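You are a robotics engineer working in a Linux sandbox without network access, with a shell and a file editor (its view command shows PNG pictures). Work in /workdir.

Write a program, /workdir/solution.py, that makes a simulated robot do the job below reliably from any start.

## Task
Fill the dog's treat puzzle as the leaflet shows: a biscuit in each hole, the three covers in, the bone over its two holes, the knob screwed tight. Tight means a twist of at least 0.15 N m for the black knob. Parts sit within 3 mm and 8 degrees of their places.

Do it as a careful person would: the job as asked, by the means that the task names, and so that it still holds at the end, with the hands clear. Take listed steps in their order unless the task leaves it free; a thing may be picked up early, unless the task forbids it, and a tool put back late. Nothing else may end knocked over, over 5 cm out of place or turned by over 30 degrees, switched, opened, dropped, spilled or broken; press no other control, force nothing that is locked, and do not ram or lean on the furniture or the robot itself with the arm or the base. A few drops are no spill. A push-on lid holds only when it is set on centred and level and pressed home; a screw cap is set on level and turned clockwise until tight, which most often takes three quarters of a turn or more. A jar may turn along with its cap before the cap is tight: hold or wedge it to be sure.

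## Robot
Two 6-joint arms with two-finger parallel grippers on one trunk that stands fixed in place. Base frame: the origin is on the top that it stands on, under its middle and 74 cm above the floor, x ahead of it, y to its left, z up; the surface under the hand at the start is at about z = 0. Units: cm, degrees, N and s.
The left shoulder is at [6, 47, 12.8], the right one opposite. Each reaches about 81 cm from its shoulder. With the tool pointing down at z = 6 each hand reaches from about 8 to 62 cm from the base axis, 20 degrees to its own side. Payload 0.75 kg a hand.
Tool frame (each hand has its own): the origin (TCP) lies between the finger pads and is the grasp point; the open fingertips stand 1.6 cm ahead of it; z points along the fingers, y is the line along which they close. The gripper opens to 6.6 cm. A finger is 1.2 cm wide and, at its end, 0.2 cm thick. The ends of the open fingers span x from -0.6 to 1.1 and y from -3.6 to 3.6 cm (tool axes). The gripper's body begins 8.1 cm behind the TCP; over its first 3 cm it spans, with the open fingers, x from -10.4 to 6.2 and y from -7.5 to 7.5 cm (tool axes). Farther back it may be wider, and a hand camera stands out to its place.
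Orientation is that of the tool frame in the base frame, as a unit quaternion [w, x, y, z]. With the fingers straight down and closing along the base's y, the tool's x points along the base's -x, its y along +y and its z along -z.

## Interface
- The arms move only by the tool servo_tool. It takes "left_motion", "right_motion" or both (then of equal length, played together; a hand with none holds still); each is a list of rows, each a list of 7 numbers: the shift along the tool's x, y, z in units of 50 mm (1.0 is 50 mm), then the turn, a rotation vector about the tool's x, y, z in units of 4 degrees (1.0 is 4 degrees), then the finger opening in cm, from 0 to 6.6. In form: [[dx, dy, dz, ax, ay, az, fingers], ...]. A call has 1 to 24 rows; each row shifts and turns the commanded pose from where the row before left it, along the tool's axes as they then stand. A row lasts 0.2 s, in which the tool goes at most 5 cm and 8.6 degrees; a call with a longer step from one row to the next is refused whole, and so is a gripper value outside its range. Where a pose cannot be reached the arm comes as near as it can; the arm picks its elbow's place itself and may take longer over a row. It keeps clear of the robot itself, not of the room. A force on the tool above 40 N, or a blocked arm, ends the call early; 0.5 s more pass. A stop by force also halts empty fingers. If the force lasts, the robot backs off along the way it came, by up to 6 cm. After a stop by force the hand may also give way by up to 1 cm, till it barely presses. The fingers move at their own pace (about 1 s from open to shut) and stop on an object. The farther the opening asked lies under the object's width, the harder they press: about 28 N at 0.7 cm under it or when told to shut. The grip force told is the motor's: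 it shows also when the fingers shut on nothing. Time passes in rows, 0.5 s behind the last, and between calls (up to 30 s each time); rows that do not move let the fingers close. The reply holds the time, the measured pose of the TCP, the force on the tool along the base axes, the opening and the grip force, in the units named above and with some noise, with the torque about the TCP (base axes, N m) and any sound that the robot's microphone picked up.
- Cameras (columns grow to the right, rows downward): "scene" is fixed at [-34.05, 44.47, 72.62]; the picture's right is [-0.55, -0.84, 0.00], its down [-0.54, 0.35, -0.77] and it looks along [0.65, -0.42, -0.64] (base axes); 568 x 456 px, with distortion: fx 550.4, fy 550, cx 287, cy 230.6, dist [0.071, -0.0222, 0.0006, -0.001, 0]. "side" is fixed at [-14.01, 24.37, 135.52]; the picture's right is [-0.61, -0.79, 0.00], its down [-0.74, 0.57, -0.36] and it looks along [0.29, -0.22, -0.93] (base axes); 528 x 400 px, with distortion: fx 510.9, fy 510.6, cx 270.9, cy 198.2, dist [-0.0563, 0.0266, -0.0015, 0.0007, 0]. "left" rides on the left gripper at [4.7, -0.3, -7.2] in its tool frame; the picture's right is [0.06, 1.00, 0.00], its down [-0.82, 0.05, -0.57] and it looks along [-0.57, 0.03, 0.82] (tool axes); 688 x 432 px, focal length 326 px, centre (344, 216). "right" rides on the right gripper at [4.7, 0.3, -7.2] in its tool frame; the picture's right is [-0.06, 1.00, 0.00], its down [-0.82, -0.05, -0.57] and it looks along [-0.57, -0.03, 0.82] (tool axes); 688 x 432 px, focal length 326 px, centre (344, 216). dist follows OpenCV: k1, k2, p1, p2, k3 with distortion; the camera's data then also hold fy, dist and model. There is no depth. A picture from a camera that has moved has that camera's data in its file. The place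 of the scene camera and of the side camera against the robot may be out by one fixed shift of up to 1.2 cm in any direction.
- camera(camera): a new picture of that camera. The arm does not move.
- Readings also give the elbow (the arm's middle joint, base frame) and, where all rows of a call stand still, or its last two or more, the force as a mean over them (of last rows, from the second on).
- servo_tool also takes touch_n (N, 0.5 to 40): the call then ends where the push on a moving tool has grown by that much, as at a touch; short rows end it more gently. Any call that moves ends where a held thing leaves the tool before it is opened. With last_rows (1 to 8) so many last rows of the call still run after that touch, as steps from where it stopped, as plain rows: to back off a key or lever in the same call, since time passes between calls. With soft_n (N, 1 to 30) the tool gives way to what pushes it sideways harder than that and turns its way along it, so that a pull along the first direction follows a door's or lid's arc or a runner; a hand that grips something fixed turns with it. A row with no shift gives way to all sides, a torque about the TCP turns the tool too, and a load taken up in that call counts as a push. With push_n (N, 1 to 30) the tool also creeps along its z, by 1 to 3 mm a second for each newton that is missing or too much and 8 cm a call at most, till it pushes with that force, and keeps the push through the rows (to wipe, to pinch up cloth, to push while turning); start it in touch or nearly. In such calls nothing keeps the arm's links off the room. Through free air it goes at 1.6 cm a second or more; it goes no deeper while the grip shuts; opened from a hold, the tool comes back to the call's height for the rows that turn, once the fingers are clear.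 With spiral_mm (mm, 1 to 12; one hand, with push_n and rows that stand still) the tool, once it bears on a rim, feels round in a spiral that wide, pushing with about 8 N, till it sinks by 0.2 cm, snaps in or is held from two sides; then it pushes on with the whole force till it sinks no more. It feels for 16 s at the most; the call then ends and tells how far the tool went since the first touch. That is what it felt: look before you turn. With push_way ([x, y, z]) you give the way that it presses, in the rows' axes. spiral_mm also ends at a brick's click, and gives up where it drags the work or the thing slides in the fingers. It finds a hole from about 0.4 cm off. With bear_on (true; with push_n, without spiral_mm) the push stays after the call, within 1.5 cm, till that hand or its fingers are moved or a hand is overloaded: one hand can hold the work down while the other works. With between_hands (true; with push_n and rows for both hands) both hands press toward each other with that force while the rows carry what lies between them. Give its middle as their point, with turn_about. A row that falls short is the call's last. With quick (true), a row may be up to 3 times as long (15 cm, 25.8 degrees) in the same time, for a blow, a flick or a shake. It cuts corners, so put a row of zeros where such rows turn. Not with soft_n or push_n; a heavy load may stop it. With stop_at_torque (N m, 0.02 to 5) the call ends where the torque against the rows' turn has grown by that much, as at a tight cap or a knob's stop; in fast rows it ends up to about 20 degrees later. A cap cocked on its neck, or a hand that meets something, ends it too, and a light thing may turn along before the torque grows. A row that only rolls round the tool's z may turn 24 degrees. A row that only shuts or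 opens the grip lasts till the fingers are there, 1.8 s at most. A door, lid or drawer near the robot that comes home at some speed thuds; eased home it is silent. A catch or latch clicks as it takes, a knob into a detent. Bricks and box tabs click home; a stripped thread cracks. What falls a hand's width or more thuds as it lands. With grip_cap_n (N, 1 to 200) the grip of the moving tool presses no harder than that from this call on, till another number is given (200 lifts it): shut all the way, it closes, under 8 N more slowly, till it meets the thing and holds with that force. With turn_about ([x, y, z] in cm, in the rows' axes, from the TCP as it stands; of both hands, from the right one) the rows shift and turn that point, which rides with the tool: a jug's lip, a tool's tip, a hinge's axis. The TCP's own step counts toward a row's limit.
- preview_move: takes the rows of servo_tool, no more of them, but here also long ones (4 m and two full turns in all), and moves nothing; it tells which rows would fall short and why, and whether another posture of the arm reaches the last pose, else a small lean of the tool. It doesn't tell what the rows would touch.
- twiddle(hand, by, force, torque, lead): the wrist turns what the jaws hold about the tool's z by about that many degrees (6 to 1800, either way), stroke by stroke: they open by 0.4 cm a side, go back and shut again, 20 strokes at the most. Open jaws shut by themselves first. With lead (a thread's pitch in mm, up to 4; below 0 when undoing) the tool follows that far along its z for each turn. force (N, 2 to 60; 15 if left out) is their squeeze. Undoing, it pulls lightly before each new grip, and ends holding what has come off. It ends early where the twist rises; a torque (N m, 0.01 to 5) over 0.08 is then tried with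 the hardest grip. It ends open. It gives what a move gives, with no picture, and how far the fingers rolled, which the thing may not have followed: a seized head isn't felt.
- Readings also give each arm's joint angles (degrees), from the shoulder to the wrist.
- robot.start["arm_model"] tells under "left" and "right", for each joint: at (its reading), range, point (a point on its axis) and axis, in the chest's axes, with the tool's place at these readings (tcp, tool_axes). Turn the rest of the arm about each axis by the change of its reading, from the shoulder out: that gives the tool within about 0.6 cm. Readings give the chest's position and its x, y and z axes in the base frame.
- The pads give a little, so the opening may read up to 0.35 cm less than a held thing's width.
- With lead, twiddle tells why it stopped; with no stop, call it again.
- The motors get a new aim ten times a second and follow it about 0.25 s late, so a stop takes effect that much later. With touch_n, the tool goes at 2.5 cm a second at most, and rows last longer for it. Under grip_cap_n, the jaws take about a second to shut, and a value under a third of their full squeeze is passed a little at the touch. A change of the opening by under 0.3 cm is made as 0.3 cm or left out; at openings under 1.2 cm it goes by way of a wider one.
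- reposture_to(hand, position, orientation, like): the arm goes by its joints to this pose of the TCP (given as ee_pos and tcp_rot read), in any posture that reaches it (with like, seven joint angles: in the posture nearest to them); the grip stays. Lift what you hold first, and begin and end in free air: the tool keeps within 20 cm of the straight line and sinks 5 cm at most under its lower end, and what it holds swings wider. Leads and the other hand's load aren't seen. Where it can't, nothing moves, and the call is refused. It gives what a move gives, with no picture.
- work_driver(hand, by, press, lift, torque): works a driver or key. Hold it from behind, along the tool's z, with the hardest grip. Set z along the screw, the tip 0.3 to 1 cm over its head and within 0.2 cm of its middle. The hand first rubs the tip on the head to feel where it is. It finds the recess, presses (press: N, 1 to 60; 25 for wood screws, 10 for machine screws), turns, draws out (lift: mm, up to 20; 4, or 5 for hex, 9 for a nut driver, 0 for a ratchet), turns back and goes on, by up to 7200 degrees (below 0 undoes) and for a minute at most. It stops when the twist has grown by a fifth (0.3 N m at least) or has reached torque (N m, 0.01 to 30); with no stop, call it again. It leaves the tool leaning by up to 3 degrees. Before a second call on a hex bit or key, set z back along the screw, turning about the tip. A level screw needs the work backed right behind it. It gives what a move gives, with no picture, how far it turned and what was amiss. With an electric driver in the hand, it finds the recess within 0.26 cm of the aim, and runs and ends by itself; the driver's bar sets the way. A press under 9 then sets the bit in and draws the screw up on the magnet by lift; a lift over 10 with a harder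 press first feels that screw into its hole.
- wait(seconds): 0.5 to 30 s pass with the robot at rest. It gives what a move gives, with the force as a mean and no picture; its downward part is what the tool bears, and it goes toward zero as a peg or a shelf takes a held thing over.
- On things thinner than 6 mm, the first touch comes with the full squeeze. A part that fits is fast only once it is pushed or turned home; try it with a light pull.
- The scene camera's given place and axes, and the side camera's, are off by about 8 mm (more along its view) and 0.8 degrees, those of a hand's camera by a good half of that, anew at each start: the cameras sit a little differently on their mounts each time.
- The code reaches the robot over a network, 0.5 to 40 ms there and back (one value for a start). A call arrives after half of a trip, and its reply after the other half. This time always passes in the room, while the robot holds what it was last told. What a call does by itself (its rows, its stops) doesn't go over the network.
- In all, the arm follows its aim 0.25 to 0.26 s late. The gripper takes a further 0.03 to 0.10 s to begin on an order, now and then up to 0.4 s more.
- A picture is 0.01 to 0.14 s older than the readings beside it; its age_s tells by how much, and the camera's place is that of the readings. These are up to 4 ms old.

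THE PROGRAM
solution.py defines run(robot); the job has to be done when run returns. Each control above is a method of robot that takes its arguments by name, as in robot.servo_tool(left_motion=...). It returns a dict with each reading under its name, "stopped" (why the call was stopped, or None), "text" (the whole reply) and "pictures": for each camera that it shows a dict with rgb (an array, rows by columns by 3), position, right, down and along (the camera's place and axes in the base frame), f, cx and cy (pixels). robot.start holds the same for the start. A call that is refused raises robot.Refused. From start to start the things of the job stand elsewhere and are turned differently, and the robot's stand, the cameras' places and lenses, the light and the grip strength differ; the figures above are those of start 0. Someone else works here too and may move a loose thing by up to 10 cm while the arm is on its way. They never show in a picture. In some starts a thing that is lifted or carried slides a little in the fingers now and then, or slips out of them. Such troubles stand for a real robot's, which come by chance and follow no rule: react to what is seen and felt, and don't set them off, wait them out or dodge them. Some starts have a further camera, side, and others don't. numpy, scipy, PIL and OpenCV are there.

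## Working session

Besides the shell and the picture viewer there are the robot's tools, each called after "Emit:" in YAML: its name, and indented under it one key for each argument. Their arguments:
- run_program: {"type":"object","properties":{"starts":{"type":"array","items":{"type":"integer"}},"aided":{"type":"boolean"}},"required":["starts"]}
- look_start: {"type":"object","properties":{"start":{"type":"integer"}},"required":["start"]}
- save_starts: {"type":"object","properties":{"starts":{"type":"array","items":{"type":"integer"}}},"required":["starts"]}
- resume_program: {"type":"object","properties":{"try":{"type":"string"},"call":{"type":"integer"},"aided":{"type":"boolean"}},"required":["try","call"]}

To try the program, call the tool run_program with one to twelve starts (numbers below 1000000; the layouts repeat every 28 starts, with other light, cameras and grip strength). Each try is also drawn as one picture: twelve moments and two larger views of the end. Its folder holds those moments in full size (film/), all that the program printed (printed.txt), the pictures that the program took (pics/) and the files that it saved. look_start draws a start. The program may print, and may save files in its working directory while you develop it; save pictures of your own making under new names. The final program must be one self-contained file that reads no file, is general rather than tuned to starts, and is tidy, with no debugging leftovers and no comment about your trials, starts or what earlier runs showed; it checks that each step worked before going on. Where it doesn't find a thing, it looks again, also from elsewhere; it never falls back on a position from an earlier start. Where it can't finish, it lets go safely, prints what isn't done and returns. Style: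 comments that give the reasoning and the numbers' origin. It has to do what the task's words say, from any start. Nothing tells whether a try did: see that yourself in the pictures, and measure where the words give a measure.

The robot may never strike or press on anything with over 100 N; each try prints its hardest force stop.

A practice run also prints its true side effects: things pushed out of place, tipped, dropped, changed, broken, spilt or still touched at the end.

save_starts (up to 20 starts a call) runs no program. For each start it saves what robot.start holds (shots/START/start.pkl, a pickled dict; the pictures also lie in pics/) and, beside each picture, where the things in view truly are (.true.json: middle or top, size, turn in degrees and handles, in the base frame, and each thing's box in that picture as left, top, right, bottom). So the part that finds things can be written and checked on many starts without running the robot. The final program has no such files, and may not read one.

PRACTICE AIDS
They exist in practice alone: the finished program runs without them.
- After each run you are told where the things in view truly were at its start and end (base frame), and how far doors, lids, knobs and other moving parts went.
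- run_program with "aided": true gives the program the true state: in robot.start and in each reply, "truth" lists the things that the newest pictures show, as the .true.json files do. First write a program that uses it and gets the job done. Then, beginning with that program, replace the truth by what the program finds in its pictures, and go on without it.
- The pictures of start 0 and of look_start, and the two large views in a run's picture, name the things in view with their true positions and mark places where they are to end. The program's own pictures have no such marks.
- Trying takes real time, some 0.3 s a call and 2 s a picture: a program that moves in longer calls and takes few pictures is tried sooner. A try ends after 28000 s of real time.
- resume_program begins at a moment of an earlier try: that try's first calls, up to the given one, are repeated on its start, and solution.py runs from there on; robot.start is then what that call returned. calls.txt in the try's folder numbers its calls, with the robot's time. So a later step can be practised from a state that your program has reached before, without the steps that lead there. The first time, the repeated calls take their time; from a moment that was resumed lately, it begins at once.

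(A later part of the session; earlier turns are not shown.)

```bash
cd /workdir/dev/src; cat 10_geometry.py 20_shapes.py 25_things.py 30_vision.py
```

```text
import copy
import functools
import itertools

import cv2
import numpy as np
from numpy.linalg import inv, norm
from scipy.optimize import least_squares
from scipy.spatial.transform import Rotation

# ---------------------------------------------------------------------------
# Rigid motions. Lengths are in cm and angles in degrees throughout.
# ---------------------------------------------------------------------------

UP = np.array([0.0, 0.0, 1.0])


def rot_x(angle):
    c, s = np.cos(np.radians(angle)), np.sin(np.radians(angle))
    return np.array([[1, 0, 0], [0, c, -s], [0, s, c]])


def rot_y(angle):
    c, s = np.cos(np.radians(angle)), np.sin(np.radians(angle))
    return np.array([[c, 0, s], [0, 1, 0], [-s, 0, c]])


def rot_z(angle):
    c, s = np.cos(np.radians(angle)), np.sin(np.radians(angle))
    return np.array([[c, -s, 0], [s, c, 0], [0, 0, 1]])


def rot_from_vector(vector):
    return cv2.Rodrigues(np.radians(np.asarray(vector, float)))[0]


def vector_from_rot(rot):
    return np.degrees(Rotation.from_matrix(rot).as_rotvec())


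def pose(rot=np.eye(3), place=(0, 0, 0)):
    result = np.eye(4)
    result[:3, :3], result[:3, 3] = rot, place
    return result


def upright(x, y, z=0.0, yaw=0.0):
    return pose(rot_z(yaw), (x, y, z))


def moved(frame, shift):
    """The pose shifted along the base axes."""
    return pose(frame[:3, :3], frame[:3, 3] + shift)


def carry(frame, points):
    return np.asarray(points) @ frame[:3, :3].T + frame[:3, 3]


def nudged(frame, step):
    """The pose after a step (shift, rotation vector) in its own axes."""
    return frame @ pose(rot_from_vector(step[3:]), step[:3])


def step_between(first, second):
    change = inv(first) @ second
    return np.r_[change[:3, 3], vector_from_rot(change[:3, :3])]


def yaw_of(frame):
    return np.degrees(np.arctan2(frame[1, 0] - frame[0, 1], frame[0, 0] + frame[1, 1]))


def lean_of(frame):
    return np.degrees(np.arccos(np.clip(frame[2, 2], -1, 1)))


def wrap(angle, period=360.0):
    return (angle + period / 2) % period - period / 2


def apart(first, second):
    """Distance of two poses, seen from above."""
    return norm(first[:2, 3] - second[:2, 3])


def ramp(value, low, high):
    return np.clip((value - low) / (high - low), 0, 1)


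def unit(vectors):
    return vectors / (norm(vectors, axis=-1, keepdims=True) + 1e-12)


# ---------------------------------------------------------------------------
# The arms. Link lengths and joint ranges are those of robot.start["arm_model"].
# ---------------------------------------------------------------------------

SHOULDER = {"left": np.array([6.0, 47.0, 12.8]), "right": np.array([6.0, -47.0, 12.8])}
UPPER_ARM = np.array([5.95, 0.0, 30.0])
FOREARM = 30.0
WRIST_TO_TCP = 19.97
JOINT_LOW = np.array([-175.0, -104.0, 2.0, -175.0, -105.0, -175.0])
JOINT_HIGH = np.array([175.0, 70.0, 178.0, 175.0, 126.0, 175.0])


def arm_chain(side, q):
    """Elbow, wrist and tool pose at the joint angles q."""
    upper = rot_z(q[0]) @ rot_y(q[1])
    fore = upper @ rot_y(q[2])
    tool = fore @ rot_z(q[3]) @ rot_y(q[4]) @ rot_z(q[5])
    elbow = SHOULDER[side] + upper @ UPPER_ARM
    wrist = elbow + FOREARM * fore[:, 2]
    return elbow, wrist, pose(tool, wrist + WRIST_TO_TCP * tool[:, 2])


def forward(side, q):
    return arm_chain(side, q)[2]


def backward(side, tool):
    """Joint angles (elbow up) for a tool pose, or None where it is out of reach."""
    wrist = tool[:3, 3] - WRIST_TO_TCP * tool[:3, 2] - SHOULDER[side]
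    upper, crank = norm(UPPER_ARM), np.arctan2(UPPER_ARM[0], UPPER_ARM[2])
    cosine = (wrist @ wrist - upper**2 - FOREARM**2) / (2 * upper * FOREARM)
    if abs(cosine) > 1:
        return None
    bend = np.arccos(cosine)
    pitch = np.arctan2(norm(wrist[:2]), wrist[2])
    pitch -= np.arctan2(FOREARM * np.sin(bend), upper + FOREARM * cosine)
    q = np.degrees([np.arctan2(wrist[1], wrist[0]), pitch - crank, bend + crank])
    rest = (rot_z(q[0]) @ rot_y(q[1] + q[2])).T @ tool[:3, :3]
    hand = [np.arctan2(rest[1, 2], rest[0, 2]), np.arccos(np.clip(rest[2, 2], -1, 1)),
            np.arctan2(rest[2, 1], -rest[2, 0])]
    return np.r_[q, np.degrees(hand)]


def hand_pose(place, yaw, tilt=0.0):
    """Fingers down and closing level; tilt swings them forward, towards the heading yaw."""
    return pose(rot_z(yaw) @ rot_y(180 - tilt), place)


def heading(side, place):
    """The yaw at which the hand faces away from its shoulder."""
    away = np.asarray(place)[:2] - SHOULDER[side][:2]
    return np.degrees(np.arctan2(away[1], away[0]))
# ---------------------------------------------------------------------------
# Shapes of the things, as the edges that a camera sees of them. The sizes were
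# measured in close-up pictures. A part's origin is the middle of its underside.
# ---------------------------------------------------------------------------


def circle(radius, centre=(0, 0), count=36):
    turn = np.linspace(0, 2 * np.pi, count, endpoint=False)
    return np.c_[np.cos(turn), np.sin(turn)] * radius + centre


def rectangle(half_x, half_y):
    return np.array([[1, 1], [-1, 1], [-1, -1], [1, -1]]) * (half_x, half_y)


def blunt_triangle(to_side, to_corner):
    """Equilateral with cut corners, one of which points along +y."""
    half = (2 * to_side - to_corner) / np.sqrt(3)
    corner = np.array([[half, to_corner], [-half, to_corner]])
    return np.vstack([corner @ rot_z(turn)[:2, :2].T for turn in (0, 120, 240)])


def along_loop(loop, count):
    """Evenly spread points of an anticlockwise loop, and the outward normals there."""
    sides = np.roll(loop, -1, 0) - loop
    starts = np.r_[0, np.cumsum(norm(sides, axis=1))]
    way = (np.arange(count) + 0.5) / count * starts[-1]
    side = np.searchsorted(starts, way) - 1
    along = unit(sides)[side]
    return loop[side] + along * (way - starts[side])[:, None], along[:, ::-1] * (1, -1)


def at_height(flat, height):
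    return np.c_[flat, np.full(len(flat), height)]


class Shape:
    """Convex solids, and points on their edges and on marks on their faces.

    Each point knows the two faces that meet there. Where just one of them faces
    the camera it lies on the outline, at which the solid's colour ends. Where
    both do it lies on a crease, which shows as a step in shading.
    """

    def __init__(self):
        self.solids, self.colours, self.samples = [], [], {}

    def _add(self, colour, point, along, out, faces, crease=False, mark=False):
        if colour not in self.colours:
            self.colours.append(colour)
        count = len(point)
        new = dict(point=point, along=along, out=out,
                   first=np.broadcast_to(faces[0], (count, 3)),
                   second=np.broadcast_to(faces[1], (count, 3)),
                   colour=np.full(count, self.colours.index(colour)),
                   crease=np.full(count, crease), mark=np.full(count, mark),
                   solid=np.full(count, len(self.solids) - 1))
        self.samples = {key: np.concatenate([self.samples.get(key, value[:0]), value])
                        for key, value in new.items()}

    def solid(self, colour, loop, profile, count, creases=()):
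        """A prism on the loop; profile lists (inset, height) from the bottom up."""
        sides = unit(np.roll(loop, -1, 0) - loop)[:, ::-1] * (1, -1)
        before = np.roll(sides, 1, 0)
        mitre = (sides + before) / (1 + (sides * before).sum(1))[:, None]
        rings = [at_height(loop - inset * mitre, height) for inset, height in profile]
        slopes = unit(np.diff(np.array(profile, float), axis=0))[:, ::-1]
        slopes = np.vstack([(0, -1), slopes, (0, 1)])

        def face(outward, level):
            return at_height(outward * slopes[level, 0], slopes[level, 1])

        normals = np.vstack([face(sides, level) for level in range(len(slopes))])
        limits = (normals * np.vstack(rings[:1] + rings)).sum(1)
        distinct = slice(len(loop) - 1, 1 - len(loop))  # the two end faces come once per side
        self.solids.append((normals[distinct], limits[distinct], np.vstack(rings)))
        if colour is None:
            return self
        for level, ring in enumerate(rings):
            flat, outward = along_loop(ring[:, :2], count)
            faces = face(outward, level), face(outward, level + 1)
            self._add(colour, at_height(flat, ring[0, 2]), at_height(outward[:, ::-1] * (-1, 1), 0),
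                      faces[0] + faces[1], faces, crease=level in creases)
        for level in range(1, len(rings)):
            rise = rings[level] - rings[level - 1]
            faces = face(sides, level), face(before, level)
            for share in (0.25, 0.5, 0.75) if rise[0, 2] > 0.5 else ():
                self._add(colour, rings[level - 1] + share * rise, unit(rise), faces[0] + faces[1], faces)
        return self

    def mark(self, loop, height, count, cone=0.0):
        """A dark patch or hole on an upper face; with a cone it shows from steeply above only."""
        flat, outward = along_loop(loop, count)
        faces = at_height(outward * cone, 1), at_height(-outward * cone, 1)
        self._add("dark", at_height(flat, height), at_height(outward[:, ::-1] * (-1, 1), 0),
                  at_height(outward, 0), faces, mark=True)
        return self

    def dark_line(self, start, end, out, count):
        """An edge of a finger, which the hand's camera always sees from behind."""
        points = np.linspace(start, end, count + 4)[2:-2]
        self._add("dark", points, np.tile(unit(end - start), (count, 1)), np.tile(out, (count, 1)),
                  (-UP, -UP), mark=True)
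        return self

    def above(self, height):
        """The shape without the edges under a height, which are hidden while it sits in a hole."""
        upper = copy.copy(self)
        upper.samples = {key: value[self.samples["point"][:, 2] > height] for key, value in self.samples.items()}
        return upper

    def joined(self, other, placed):
        """This shape and another, which stands at a pose in this one's frame, as one."""
        whole, added = Shape(), dict(other.samples)
        whole.colours = self.colours + other.colours
        whole.solids = self.solids + [(*planes, corners)
                                      for planes, corners in zip(other.planes_at(placed), other.corners_at(placed))]
        added.update({key: added[key] @ placed[:3, :3].T for key in ("along", "out", "first", "second")},
                     point=carry(placed, added["point"]), colour=added["colour"] + len(self.colours),
                     solid=added["solid"] + len(self.solids))
        whole.samples = {key: np.concatenate([value, added[key]]) for key, value in self.samples.items()}
        return whole

    def corners_at(self, placed):
        return [carry(placed, corners) for _, _, corners in self.solids]

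    def planes_at(self, placed, margin=0.0):
        """Each solid, grown by the margin, as the half-spaces normals @ point < limits."""
        turned = [(normals @ placed[:3, :3].T, limits) for normals, limits, _ in self.solids]
        return [(normals, limits + normals @ placed[:3, 3] + margin) for normals, limits in turned]

    def corners(self):
        return np.vstack([solid[2] for solid in self.solids])

    def seen_from(self, eye):
        """The samples that show from the eye, which is given in the shape's frame."""
        samples = self.samples
        rays = eye - samples["point"]
        first, second = ((rays * samples[key]).sum(1) > 0 for key in ("first", "second"))
        shows = np.where(first & second, samples["crease"] | samples["mark"],
                         (first != second) & ~samples["mark"])
        for number, (normals, limits, _) in enumerate(self.solids):
            index = np.flatnonzero(shows & (samples["solid"] != number))
            # A ray is inside a convex solid between its last entry and its first exit;
            # 0.05 cm of margin also drops points that merely touch another solid.
            depth = limits + 0.05 - samples["point"][index] @ normals.T
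            rate = rays[index] @ normals.T
            cross = depth / np.where(abs(rate) < 1e-9, 1e-9, rate)
            enter = np.where(rate < -1e-9, cross, 0).max(1, initial=0)
            leave = np.where(rate >= -1e-9, cross, 1).min(1, initial=1)
            shows[index[enter < leave]] = False
        seen = {key: samples[key][shows] for key in ("point", "along", "out", "colour", "mark")}
        seen["crease"] = (first & second & samples["crease"])[shows]
        return seen
class Kind:
    """A sort of loose part and how it is gripped.

    colour: the map in which it is looked for. period: the turn after which it looks and fits the
    same (0 if round). width: what the fingers close on. tips: how high over its underside the
    fingertips end. squeeze: the grip force in N.
    """

    def __init__(self, name, shape, colour, period, width, tips, squeeze):
        self.name, self.shape, self.colour, self.period = name, shape, colour, period
        self.width, self.tips, self.squeeze = width, tips, squeeze
        self.height = shape.corners()[:, 2].max()
        self.radius = norm(shape.corners()[:, :2], axis=1).max()

    def likenesses(self):
        """The turns that leave the part as it is; for a round one, every 10 degrees."""
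        return np.arange(0, 360, self.period or 10)


def cover_kind(name, colour, plate, period):
    """A 0.8 cm plate with a wooden handle; the fingers take the handle's 2.1 cm head."""
    shape = Shape().solid(colour, plate, [(0, 0), (0, 0.8)], 48, creases=(1,))
    shape.solid(None, circle(0.6, count=12), [(0, 0.8), (0, 1.95)], 0)
    shape.solid("wood", circle(1.05), [(0, 1.95), (0, 3.08), (0.3, 3.4)], 24, creases=(1, 2))
    return Kind(name, shape, colour, period, width=2.1, tips=1.7, squeeze=20)


def bone_shape():
    shape = Shape().solid("white", rectangle(6.4, 1.8), [(0, 0), (0, 1.6)], 90, creases=(1,))
    shape.mark(circle(0.63), 1.6, 20)
    for lobe in rectangle(6.4, 1.2):
        shape.solid("white", circle(1.5, lobe, 24), [(0, 0), (0, 1.6)], 20, creases=(1,))
    return shape


def knob_shape():
    shape = Shape().solid(None, circle(1.2, count=18), [(0, 0), (0, 0.67)], 0)
    return shape.solid("black", circle(1.59), [(0, 0.67), (0, 1.78), (0.29, 2.1)], 36, creases=(1, 2))


def biscuit_shape():
    profile = [(0.13, 0), (0, 0.13), (0, 1.31), (0.13, 1.5)]
    return Shape().solid("biscuit", circle(1.2), profile, 32, creases=(2, 3))


# A biscuit is held by its upper part, as there is no room for fingers beside it in a hole.
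BISCUIT = Kind("biscuit", biscuit_shape(), "biscuit", 0, width=2.4, tips=0.65, squeeze=12)
ROUND_COVER = cover_kind("round cover", "red", circle(2.6), 0)
SQUARE_COVER = cover_kind("square cover", "blue", rectangle(2.4, 2.4), 90)
TRIANGLE_COVER = cover_kind("triangle cover", "green", blunt_triangle(2.0, 2.95), 120)
BONE = Kind("bone", bone_shape(), "white", 180, width=3.6, tips=0.5, squeeze=28)
< truncated lines 352-372 >
... k, corner in enumerate(rectangle(12.7, 7.7))]
    shape = Shape().solid("wood", np.vstack(quarters), [(0, -3.2), (0, 0)], 130, creases=(1,))
    for hole in PLAIN_HOLES:
        shape.mark(circle(1.5, hole), -0.15, 28)
    for centre, outline in RECESSES.values():
        shape.mark(outline + centre, -0.15, 32).mark(circle(1.5, centre), -RECESS_DEPTH, 24, cone=1.0)
    for sign in (-1, 1):  # the two printed paws
        paw = upright(11.2 * sign, 4.95, 0, -20 * sign)
        blots = [(circle(1) * (0.68, 0.62), 12)]
        blots += [(circle(1) * (0.28, 0.37) + toe, 6)
                  for toe in ((0.42, 1.47), (-0.42, 1.47), (1.07, 0.81), (-1.07, 0.81))]
        for loop, count in blots:
            shape.mark(carry(paw, at_height(loop, 0))[:, :2], 0, count)
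    return shape.solid(None, circle(0.57, STUD, 10), [(0, 0), (0, STUD_HEIGHT)], 0)


BOARD = board_shape()

# The leaflet is an A3 sheet on a stand. Its frame lies on the table under the middle of the
# sheet's lower edge, with x pointing away from the reader; the sheet leans back by 27 degrees.
SHEET = Shape().solid("white", rectangle(14.85, 21.0), [(0, -0.05), (0, 0)], 120)
SHEET_IN_LEAFLET = pose(rot_y(-63), rot_y(-63) @ (14.85, 0, 0))
LEAFLET = Shape().solid(None, np.array([[0, 0], [19.3, 0], [13.5, 26.5]]), [(0, -21), (0, 21)], 0)
LEAFLET_UPRIGHT = pose(rot_x(90))

# The fingers in the tool frame, as the hand cameras show them: (x, y beyond the gap, z).
FINGER_OUTLINE = np.array([[1.72, 2.16, -2.7], [0.82, 0.18, 1.79], [0.82, 0.0, 1.79],
                           [-0.17, 0.0, 1.79], [-1.9, 0.48, -3.0]])
FINGER_HULL = np.array([[0.82, 0.0, 1.79], [-0.17, 0.0, 1.79], [0.82, 0.2, 1.79], [-0.17, 0.2, 1.79],
                        [1.0, 0.6, 0.85], [-0.5, 0.6, 0.85], [1.2, 1.0, -0.1], [-0.85, 1.0, -0.1],
                        [1.4, 1.4, -1.0], [-1.2, 1.4, -1.0], [1.8, 2.3, -3.0], [-1.9, 2.3, -3.0],
                        [2.3, 3.6, -5.0], [-2.6, 3.6, -5.0]])
PAD = np.array([0.3, 0.0, 1.39])  # middle of the grip, 0.4 cm behind the fingertips
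OPEN = 6.6


def both_fingers(points, gap):
    return [(points + (0, gap / 2, 0)) * (1, sign, 1) for sign in (1, -1)]


def finger_shape(gap):
    shape = Shape()
    for sign, (back, outer, near, far, root) in zip((1, -1), both_fingers(FINGER_OUTLINE, gap)):
        shape.dark_line(0.6 * back + 0.4 * outer, outer, (0, sign, 1), 14)
        shape.dark_line(near, far, (0, -sign, 0), 6).dark_line(far, root, (0, -sign, 0), 16)
    return shape


def finger_screens(gap):
    """Two convex pieces per finger that cover what it hides, out to the picture's border."""
    inner = np.array([[-2.98, 0.78, -6.0]])
    wedge = np.vstack([FINGER_OUTLINE, inner])
    flank = np.vstack([FINGER_OUTLINE[:1], inner, FINGER_OUTLINE[:1] + (0, 9, 0), inner + (0, 9, 0)])
    return both_fingers(wedge, gap) + both_fingers(flank, gap)


def gripper_body():
    """Points on the gripper's body, as the robot's description gives it, and on the wrist."""
    rim = along_loop(rectangle(8.3, 7.5) + (-2.1, 0), 20)[0]
    rim = np.vstack([rim, rectangle(8.3, 7.5) + (-2.1, 0), rectangle(4, 4)])
    wrist = [at_height(circle(5.0, count=8), z) for z in (-17, -21, -25)]
    return np.vstack([at_height(rim, -8.1), at_height(rim, -13.0)] + wrist)


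GRIPPER_BODY = gripper_body()
# ---------------------------------------------------------------------------
# Pictures, and fitting a shape's pose to the edges in one.
# ---------------------------------------------------------------------------


def colour_maps(rgb):
    """For each material how much each pixel looks like it, from 0 to 1.

    The logs of red and of blue over green hardly change with light and shade.
    Typical (red, blue): table (-0.3, -0.5), wood (0.2, -0.8), biscuit (0.7, -1.2),
    covers (1.8, -0.6), (-0.7, 0.6) and (-1.0, -1.2), bone and knob (0, -0.1).
    """
    log = np.log(rgb + 8)
    red, blue, bright = log[..., 0] - log[..., 1], log[..., 2] - log[..., 1], rgb.max(2)
    warm = ramp(-blue, 0.25, 0.45)
    grey = ramp(blue, -0.45, -0.28) * ramp(-abs(red), -0.25, -0.12)
    return {
        "dark": -1.2 * np.log(rgb[..., :2].mean(2) + 15),
        "table": ramp(-red, 0.05, 0.18) * ramp(-blue, 0.05, 0.2),
        "wood": ramp(red, -0.15, 0.12) * warm * ramp(-red, -1.1, -0.7),
        "biscuit": ramp(red, 0.3, 0.55) * warm * ramp(-red, -1.5, -1.1),
        "red": ramp(red + 0.6 * blue, 0.15, 0.6),
        "blue": ramp(blue - 0.5 * red, 0.1, 0.55),
        "green": ramp(-red - 0.25 * blue, 0.5, 0.9) * ramp(-blue, 0.3, 0.6),
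        "white": grey * ramp(bright, 70, 150),
        "black": np.maximum(ramp(-bright, -50, -25), grey * ramp(-bright, -130, -80)),
    }


def white_balance(picture):
    """Gains that take a camera's colour cast out, going by the green of the table."""
    log = np.log(cv2.GaussianBlur(picture["rgb"].astype(np.float32), (0, 0), 1) + 8)
    red, blue = log[..., 0] - log[..., 1], log[..., 2] - log[..., 1]
    green = (red < -0.08) & (red > -0.7) & (blue < -0.15) & (log[..., 1] > 4)
    if green.mean() < 0.03:
        return np.ones(3, np.float32)
    return np.exp([-0.29 - np.median(red[green]), 0, -0.47 - np.median(blue[green])]).astype(np.float32)


def pick_pixels(image, pixels):
    pixels = pixels.astype(np.float32)
    return cv2.remap(image, pixels[..., 0], pixels[..., 1], cv2.INTER_LINEAR, borderValue=0)


class View:
    """A picture of a hand camera. `free` is 1 where nothing is known to be in the way."""

    def __init__(self, picture, camera, balance):
        rgb = cv2.GaussianBlur(picture["rgb"] * balance, (0, 0), 0.7)
        self.maps = colour_maps(rgb)
        self.shade = np.sqrt(rgb + 2)  # evens out the contrast of dark and of light things
        self.camera = camera
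        self.focal = picture["f"]
        self.centre = np.array([picture["cx"], picture["cy"]]) - 0.5
        self.free = np.ones(rgb.shape[:2], np.float32)

    def pixels(self, points):
        """Pixels of points that are given in the camera's frame."""
        return points[..., :2] / np.maximum(points[..., 2:], 0.3) * self.focal + self.centre

    def project(self, points):
        return self.pixels(carry(inv(self.camera), points))

    def on_plane(self, pixels, height):
        rays = at_height((pixels - self.centre) / self.focal, 1) @ self.camera[:3, :3].T
        eye = self.camera[:3, 3]
        return eye + rays * ((height - eye[2]) / np.minimum(rays[:, 2:], -1e-3))

    def hiding(self, solids, margin=2):
        """The same view with the convex solids (corners in the base frame) masked out."""
        other = copy.copy(self)
        other.free = self.free.copy()
        for corners in solids:
            local = carry(inv(self.camera), corners)
            if local[:, 2].max() > 0.3:
                outline = cv2.convexHull(np.round(self.pixels(local)).astype(np.int32))
                cv2.fillConvexPoly(other.free, outline, 0)
                cv2.polylines(other.free, [outline], True, 0, 2 * margin + 1)
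        return other


def project_edges(view, shape, placed):
    """The shape's visible edge points, with their pixels and outward normals in the picture."""
    relative = inv(view.camera) @ placed
    edges = shape.seen_from(inv(relative)[:3, 3])
    local = carry(relative, edges["point"])
    pixel = view.pixels(local)
    along = unit(view.pixels(local + 0.01 * edges["along"] @ relative[:3, :3].T) - pixel)
    out = view.pixels(local + 0.01 * edges["out"] @ relative[:3, :3].T) - pixel
    normal = along[:, ::-1] * (1, -1)
    edges.update(pixel=pixel, normal=normal * np.where((normal * out).sum(1) < 0, -1, 1)[:, None])
    in_view = (local[:, 2] > 1) & (abs(pixel - view.centre) < view.centre - 2).all(1)
    return {key: value[in_view] for key, value in edges.items()}


def edge_strength(view, shape, edges, offsets):
    """Along each normal, at offsets half a pixel apart: how much it looks like that edge."""
    offsets = offsets[0] + 0.5 * np.arange(-3, len(offsets) + 3)
    line = edges["pixel"][:, None] + offsets[:, None] * edges["normal"][:, None]
    aside = (edges["normal"][:, ::-1] * (1, -1))[:, None]
    lines = np.concatenate([line - aside, line, line + aside])

    def profile(image):
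        values = pick_pixels(image, lines)
        return values.reshape(3, len(line), *values.shape[1:]).mean(0)

    colour = np.choose(edges["colour"][:, None], [profile(view.maps[name]) for name in shape.colours])
    shade, free = profile(view.shade), pick_pixels(view.free, line) > 0.99
    slope = norm(shade[:, 4:-2] - shade[:, 2:-4], axis=2)
    inside, outside = colour[:, :-6], colour[:, 6:]
    step = ramp(slope, 0.1, 0.8)
    strength = np.where(edges["crease"][:, None], step * np.minimum(inside, outside) + np.maximum(inside - outside, 0),
                        inside - outside)
    free = free[:, :-6] & free[:, 6:]
    return np.clip(strength, 0, 1) * free, slope, free


def find_edges(view, shape, placed, reach):
    """Looks for each edge point within reach (pixels) of where it is expected."""
    edges = project_edges(view, shape, placed)
    if len(edges["pixel"]) < 8:
        return None
    offsets = np.arange(-reach - 2, reach + 2.1, 0.5)
    strength, slope, free = edge_strength(view, shape, edges, offsets)
    rows = np.arange(len(slope))
    best = 4 + np.argmax((strength * np.exp(-0.6 * (offsets / reach) ** 2))[:, 4:-4], 1)
    # Colour tells which edge it is, but the steepest shading tells best just where.
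    window = best[:, None] + np.arange(-3, 4)
    peak = window[rows, np.argmax(slope[rows[:, None], window], 1)]
    before, top, after = (slope[rows, peak + k] for k in (-1, 0, 1))
    fine = np.clip(0.5 * (before - after) / np.minimum(before - 2 * top + after, -1e-6), -0.5, 0.5)
    edges["found"] = edges["pixel"] + (offsets[peak] + 0.5 * fine)[:, None] * edges["normal"]
    edges["hit"] = strength[rows, best] > 0.2
    return {key: value[free[:, len(offsets) // 2]] for key, value in edges.items()}


class Fit:
    """A pose, the share and number of edge points that agree, and the information matrix."""

    def __init__(self, placed, score=0.0, count=0, information=None):
        self.pose, self.score, self.count, self.information = placed, score, count, information


def fit_shape(view, shape, expected, spread, start=None, reaches=(6, 4, 2, 2), axes=None):
    """Robust least squares on the edges. spread: how far (shift, turn) the pose may be from the
    expected one, in its own axes or in the given ones."""
    into_axes = np.eye(6) if axes is None else np.kron(np.eye(2), axes.T @ expected[:3, :3])
    prior = into_axes.T @ np.diag(1 / np.square(spread)) @ into_axes
    placed = expected if start is None else start
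    for reach in reaches:
        edges = find_edges(view, shape, placed, reach)
        if edges is None or edges["hit"].sum() < 8:
            return Fit(placed)
        point, normal, found = (edges[key][edges["hit"]] for key in ("point", "normal", "found"))
        for width in np.maximum(reach * np.array([0.8, 0.5, 0.35]), 0.9):
            relative = inv(view.camera) @ placed
            local = carry(relative, point)
            miss = ((found - view.pixels(local)) * normal).sum(1)
            pull = np.c_[normal, -(normal * local[:, :2]).sum(1) / local[:, 2]] * view.focal / local[:, 2:]
            pull = pull @ relative[:3, :3]
            rate = np.c_[pull, np.radians(np.cross(point, pull))]
            # Neighbouring points err alike, so each counts as if it were good to 1.5 pixels.
            weight = 1 / (1 + (miss / width) ** 2) ** 2 / 1.5**2
            information = rate.T @ (rate * weight[:, None])
            wanted = rate.T @ (weight * miss) - prior @ step_between(expected, placed)
            placed = nudged(placed, np.linalg.solve(information + prior, wanted))
    count = int((abs(miss) < 1.2).sum())
    return Fit(placed, count / len(edges["hit"]), count, information)


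def match_poses(view, shape, poses, radius):
    """Slides the outline of each pose over the picture by up to radius (cm); best ones first."""
    ranked = []
    for placed in poses:
        edges = project_edges(view, shape, placed)
        outline = ~edges["crease"] & ~edges["mark"]
        if outline.sum() < 8:
            continue
        keep = np.flatnonzero(outline)[:: 1 + outline.sum() // 60]
        pixel, normal, colour = (edges[key][keep] for key in ("pixel", "normal", "colour"))
        depth = carry(inv(view.camera), placed[:3, 3])[2]
        steps = np.linspace(-radius, radius, 2 * int(np.ceil(radius / max(0.13, 2 * depth / view.focal))) + 1)
        shifts = np.stack(np.meshgrid(steps, steps), -1).reshape(-1, 2)
        total = np.zeros(len(shifts))
        for number in np.unique(colour):
            at = pixel[colour == number] + shifts[:, None] * view.focal / depth
            gap = max(2.0, 0.12 * view.focal / depth) * normal[colour == number]
            image = view.maps[shape.colours[number]]
            drop = pick_pixels(image, at - gap) - pick_pixels(image, at + gap)
            total += (drop * pick_pixels(view.free, at)).sum(1)
        shift = view.camera[:3, :2] @ shifts[np.argmax(total)]
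        ranked.append((total.max() / len(keep), moved(placed, shift)))
    return [placed for _, placed in sorted(ranked, key=lambda entry: -entry[0])]


def find_board(view, spread):
    """Looks for the board anywhere in the picture; None if it is not there."""
    cell = 0.5
    xs, ys = np.arange(-25, 85, cell), np.arange(-75, 75, cell)
    ground = at_height(np.stack(np.meshgrid(xs, ys), -1).reshape(-1, 2), BOARD_TOP)
    pixels = view.project(ground).reshape(len(ys), len(xs), 2)
    wood, free = pick_pixels(view.maps["wood"], pixels), pick_pixels(view.free, pixels)
    if (wood * free).sum() * cell**2 < 30:
        return None
    # Seen from straight above, wood should fill the outline and end there, and holes be dark.
    light = -pick_pixels(view.maps["dark"], pixels)
    bright = ramp(light - np.percentile(light[wood * free > 0.5], 70), -0.9, -0.3)
    plan = (wood * (0.4 + 0.6 * bright) - 0.45) * free
    template = np.zeros((88, 88), np.float32)
    template[19:69, 9:79] = -1
    template[25:63, 15:73] = 1
    for x, y in PLAIN_HOLES + tuple(centre for centre, _ in RECESSES.values()):
        cv2.circle(template, (round(43.5 + x / cell), round(43.5 + y / cell)), 3, -2, -1)
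    peaks = []
    for yaw in range(0, 360, 6):
        turned = cv2.warpAffine(template, cv2.getRotationMatrix2D((43.5, 43.5), -yaw, 1), (88, 88))
        _, height, _, (column, row) = cv2.minMaxLoc(cv2.matchTemplate(plan, turned, cv2.TM_CCORR))
        peaks.append((height, upright(xs[column] + 43.5 * cell, ys[row] + 43.5 * cell, BOARD_TOP, yaw)))
    fits = [fit_shape(view, BOARD, placed, spread, reaches=(14, 12, 9, 6, 4, 2, 2))
            for _, placed in sorted(peaks, key=lambda peak: -peak[0])[:8]]
    best = max(fits, key=lambda fit: fit.count * fit.score)
    return best if best.score > 0.7 and best.count > 110 else None
```

```bash
cd /workdir/dev/src; cat 40_arm.py 50_calibration.py
```

```text
# ---------------------------------------------------------------------------
# Moving an arm exactly, although its joints are soft and their readings are off.
# ---------------------------------------------------------------------------


class Setback(Exception):
    """A step did not work out; it is tried afresh from what can be seen then."""


def camera_pose(picture):
    left, _, right = np.linalg.svd(np.c_[picture["right"], picture["down"], picture["along"]])
    return pose(left @ right, picture["position"])


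def steps_between(first, second, length=3.0, turn=6.0):
    """Poses on the straight way, the second included; 3 cm and 6 degrees fit in a row."""
    step = step_between(first, second)
    count = int(np.ceil(max(norm(step[:3]) / length, norm(step[3:]) / turn, 1e-6)))
    return [nudged(first, step * k / count) for k in range(1, count)] + [second]


class Arm:
    """One arm. Poses given to and by it are true ones: calibration is applied inside.

    A joint only follows once its aim is ahead by more than its friction band, so its lag
    (aim less reading) is middle + PLAY or middle - PLAY after moving up or down. The middle
    depends on the load and is kept up to date from every move.
    """

    # Half widths of the bands in degrees, a little under those of slow sweeps to and fro:
    # falling short is put right by the next step, while overshooting would hunt.
    PLAY = np.array([0.24, 0.7, 0.45, 0.1, 0.1, 0.25])

    def __init__(self, robot, side):
        self.robot, self.side = robot, side
        self.offsets = np.zeros(6)
        self.middle = np.zeros(6)
        self.opening = OPEN
        self._read(robot.start)
        self.aim = self.read_pose
        self.given_mount = inv(self.read_pose) @ camera_pose(robot.start["pictures"][side])
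        self.mount = self.given_mount
        self.balance = white_balance(robot.start["pictures"][side])

    def _read(self, reply):
        w, x, y, z = reply[self.side + "_tcp_rot"]
        self.read_pose = pose(Rotation.from_quat([x, y, z, w]).as_matrix(), reply[self.side + "_ee_pos"])
        self.q = backward(self.side, self.read_pose)
        if self.q is None:  # fully stretched; the left arm's readings are mirrored
            sign = -1 if self.side == "left" else 1
            self.q = np.delete(reply[self.side + "_joint angles"], 2) * np.array([sign, 1, 1, sign, 1, sign])
        self.gap = reply[self.side + "_finger_gap"]
        self.torque = np.array(reply[self.side + "_wrist_torque"])

    @property
    def tool(self):
        return forward(self.side, self.q + self.offsets)

    def joints_for(self, tool):
        """The readings at which the hand truly has this pose; None if that is out of reach."""
        q = backward(self.side, tool)
        if q is None:
            return None
        q = q - self.offsets
        # The elbow is straight at 11 degrees; close to that the arm gets inexact.
        return q if q[2] > 24 and q[4] > 12 and (q > JOINT_LOW + 5).all() and (q < JOINT_HIGH - 5).all() else None

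    def play(self, aims, rest=0, free=True, **options):
        """Sends the aims (poses as the motors read them) as rows, and then rest still rows.
        free: the hand touches nothing, so that the joints' lag is worth learning from."""
        rows, last = [], self.aim
        for aim in aims:
            for between in steps_between(last, aim, 4.8, 8.2):
                step = step_between(last, between)
                rows.append((between, [*map(float, step / (5, 5, 5, 4, 4, 4)), self.opening]))
                last = between
        rows += [(last, [0.0] * 6 + [self.opening])] * rest
        before = self.q
        for first in range(0, len(rows), 24):
            chunk = rows[first:first + 24]
            try:
                reply = self.robot.servo_tool(**{self.side + "_motion": [row for _, row in chunk]}, **options)
            except self.robot.Refused as refusal:
                raise Setback(f"the {self.side} arm refused to move: {refusal}") from None
            self.aim = chunk[-1][0]
            if self.took(reply):
                return reply
        if free:
            self._learn_lag(before)
        return reply

    def took(self, reply):
        """Takes in a reply. True if the call ended early: the robot then aims where it stands."""
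        self._read(reply)
        early = bool(reply["stopped"]) or "out of reach" in reply["text"] or "now the measured" in reply["text"]
        if early:
            self.aim = self.read_pose
        return early

    def _learn_lag(self, before):
        aimed = backward(self.side, self.aim)
        if aimed is None:
            return
        lag, change = aimed - self.q, self.q - before
        edge = lag - np.sign(change) * self.PLAY
        middle = np.where((abs(change) > 0.25) & (self.PLAY > 0.2), edge, self.middle)
        self.middle = np.clip(np.clip(middle, lag - self.PLAY, lag + self.PLAY), -2, 2)

    def _must(self, aims, rest=0, **options):
        """True if all was played, False after a stop at the asked torque; other stops are setbacks."""
        last = aims[-1] if aims else self.aim
        reply = self.play(aims, rest, **options)
        if "torque grew" in (reply["stopped"] or ""):
            return False
        if reply["stopped"] or self.aim is not last:
            raise Setback(f"the {self.side} arm was stopped: {reply['stopped'] or 'out of reach'}")
        return True

    def follow(self, tools, rest=0, **options):
        """Goes through true poses, each joint aimed ahead by its lag."""
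        aims, q = [], self.q
        for tool in tools:
            goal = self.joints_for(tool)
            if goal is None:
                raise Setback(f"a pose is out of the {self.side} arm's reach")
            aims.append(forward(self.side, goal + self.middle + self.PLAY * np.clip((goal - q) / 0.3, -1, 1)))
            q = goal
        return self._must(aims, rest, **options)

    def straight(self, tool, length=2.0, rest=0):
        self.follow(steps_between(self.tool, tool, length), rest)

    def shift_to(self, place, length=0.6):
        """Takes the TCP to a place by shifts alone: rows that turn add about 1 mm of scatter."""
        aim, q, aims = self.aim, self.q, []
        start = self.tool[:3, 3]
        count = int(np.ceil(norm(place - start) / length + 1e-6))
        for goal in np.linspace(start, place, count + 1)[1:]:
            for _ in range(40):  # the aim is drawn on until the joints would have followed
                aimed = backward(self.side, aim)
                if aimed is None:
                    raise Setback(f"a place is out of the {self.side} arm's reach")
                after = np.clip(q, aimed - self.middle - self.PLAY, aimed - self.middle + self.PLAY)
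                short = goal - forward(self.side, after + self.offsets)[:3, 3]
                if norm(short) < 0.01:
                    break
                aim = moved(aim, short)
            aims.append(aim)
            q = after
        self._must(aims)

    def settle(self, place, sideways=0.06, upward=0.1, point=(0, 0, 0), tries=7):
        """Shifts until the point of the tool is at the place. False if it does not get there."""
        for attempt in range(tries + 1):
            short = place - carry(self.tool, point)
            if norm(short[:2]) < sideways and abs(short[2]) < upward:
                return True
            if attempt < tries:
                self.shift_to(self.tool[:3, 3] + short)
        return False

    def fingers(self, opening, squeeze=None):
        self.opening = float(opening)
        self._must([], 2, free=False, **({} if squeeze is None else {"grip_cap_n": float(squeeze)}))

    def look(self):
        picture = self.robot.camera(camera=self.side)["pictures"][self.side]
        q = backward(self.side, camera_pose(picture) @ inv(self.given_mount))
        return Shot(self, picture, self.q if q is None else q, self.gap)


class Shot:
    """A picture with the readings that go with it, to be viewed under the latest calibration."""

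    def __init__(self, arm, picture, q, gap):
        self.arm, self.picture, self.q, self.gap = arm, picture, q, gap

    def tool(self):
        return forward(self.arm.side, self.q + self.arm.offsets)

    def view(self):
        view = View(self.picture, self.tool() @ self.arm.mount, self.arm.balance)
        return view.hiding([carry(self.tool(), screen) for screen in finger_screens(self.gap)], margin=3)
# ---------------------------------------------------------------------------
# Calibration. Each joint reads off by a constant of up to some degrees, and each camera
# sits up to 2 cm from its given place. Pictures of the board and of the fingers give both.
# ---------------------------------------------------------------------------

OFFSET_SPREAD = np.array([1.2, 0.5, 0.5, 3.0, 2.0, 2.5])
MOUNT_SPREAD = np.array([0.4, 0.4, 1.2, 0.6, 0.6, 0.6])
ARM_SCATTER = np.array([0.03, 0.03, 0.03, 0.08, 0.08, 0.08])  # what the constants leave unexplained


def whitener(fit, relative):
    """Scales a miss of the fitted pose (relative: as the camera has it) to unit variance."""
    back = inv(relative)
    lever = np.cross(back[:3, 3], back[:3, :3].T).T * np.pi / 180
    transfer = np.block([[back[:3, :3], lever], [np.zeros((3, 3)), back[:3, :3]]])
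    variance = inv(fit.information + 1e-3 * np.eye(6)) + transfer @ np.diag(ARM_SCATTER**2) @ transfer.T
    return np.linalg.cholesky(inv(variance)).T


class Calibration:
    def __init__(self, arms):
        self.arms = arms
        self.boards, self.fingers = [], []

    def add_fingers(self, shot):
        """The fingers' edges tell where the camera sits on the hand. True if they were found."""
        arm, shape = shot.arm, finger_shape(shot.gap)
        view = View(shot.picture, np.eye(4), arm.balance)
        expected = inv(arm.given_mount)
        fits = [fit_shape(view, shape, expected, MOUNT_SPREAD, moved(expected, depth * UP),
                          (16, 12, 8, 5, 3, 2, 2), axes=np.eye(3))
                for depth in (-2.4, -1.6, -0.8, 0, 0.8, 1.6)]
        best = max(fits, key=lambda fit: fit.count)
        if best.score < 0.7:
            return False
        self.fingers.append((arm, best.pose, whitener(best, best.pose)))
        arm.mount = inv(best.pose)
        return True

    def add_board(self, shot, view, fit):
        relative = inv(view.camera) @ fit.pose
        self.boards.append((shot, relative, whitener(fit, relative)))

    def _adjust(self, stay):
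        """Least squares; stay numbers, for each picture, the place at which the board then stood."""
        def unpack(values):
            arms = {arm: (values[12 * k:12 * k + 6], nudged(arm.given_mount, values[12 * k + 6:12 * k + 12]))
                    for k, arm in enumerate(self.arms)}
            return arms, [upright(x, y, BOARD_TOP, yaw) for x, y, yaw in values[24:].reshape(-1, 3)]

        def misses(values):
            arms, boards = unpack(values)
            parts = [values[:24] / np.tile(np.r_[OFFSET_SPREAD, MOUNT_SPREAD], 2)]
            parts += [scale @ step_between(relative, inv(arms[arm][1])) for arm, relative, scale in self.fingers]
            for (shot, relative, scale), number in zip(self.boards, stay):
                offsets, mount = arms[shot.arm]
                camera = forward(shot.arm.side, shot.q + offsets) @ mount
                parts.append(scale @ step_between(camera @ relative, boards[number]))
            return np.concatenate(parts)

        guess = [np.r_[arm.offsets, step_between(arm.given_mount, arm.mount)] for arm in self.arms]
        for number in range(stay[-1] + 1):
            shot, relative, _ = self.boards[list(stay).index(number)]
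            board = shot.tool() @ shot.arm.mount @ relative
            guess.append([board[0, 3], board[1, 3], yaw_of(board)])
        result = least_squares(misses, np.concatenate(guess), method="lm", ftol=1e-4)
        return result.cost, *unpack(result.x)

    def solve(self):
        """Updates the arms and returns the board's latest pose.

        Someone may have slid the board between two pictures. A sound fit costs less than 3 a
        picture; while it costs more, the break in the series that helps most is allowed for.
        """
        count = len(self.boards)
        stay = np.zeros(count, int)
        best = self._adjust(stay)
        for _ in range(min(3, count - 1)):
            if best[0] < 10 + 3 * count:
                break
            options = [stay + (np.arange(count) >= k) for k in range(1, count) if stay[k] == stay[k - 1]]
            best, stay = min(((self._adjust(option), option) for option in options), key=lambda pair: pair[0][0])
        self.cost, arms, boards = best
        for arm, (offsets, mount) in arms.items():
            arm.offsets, arm.mount = offsets, mount
        return boards[-1]
```

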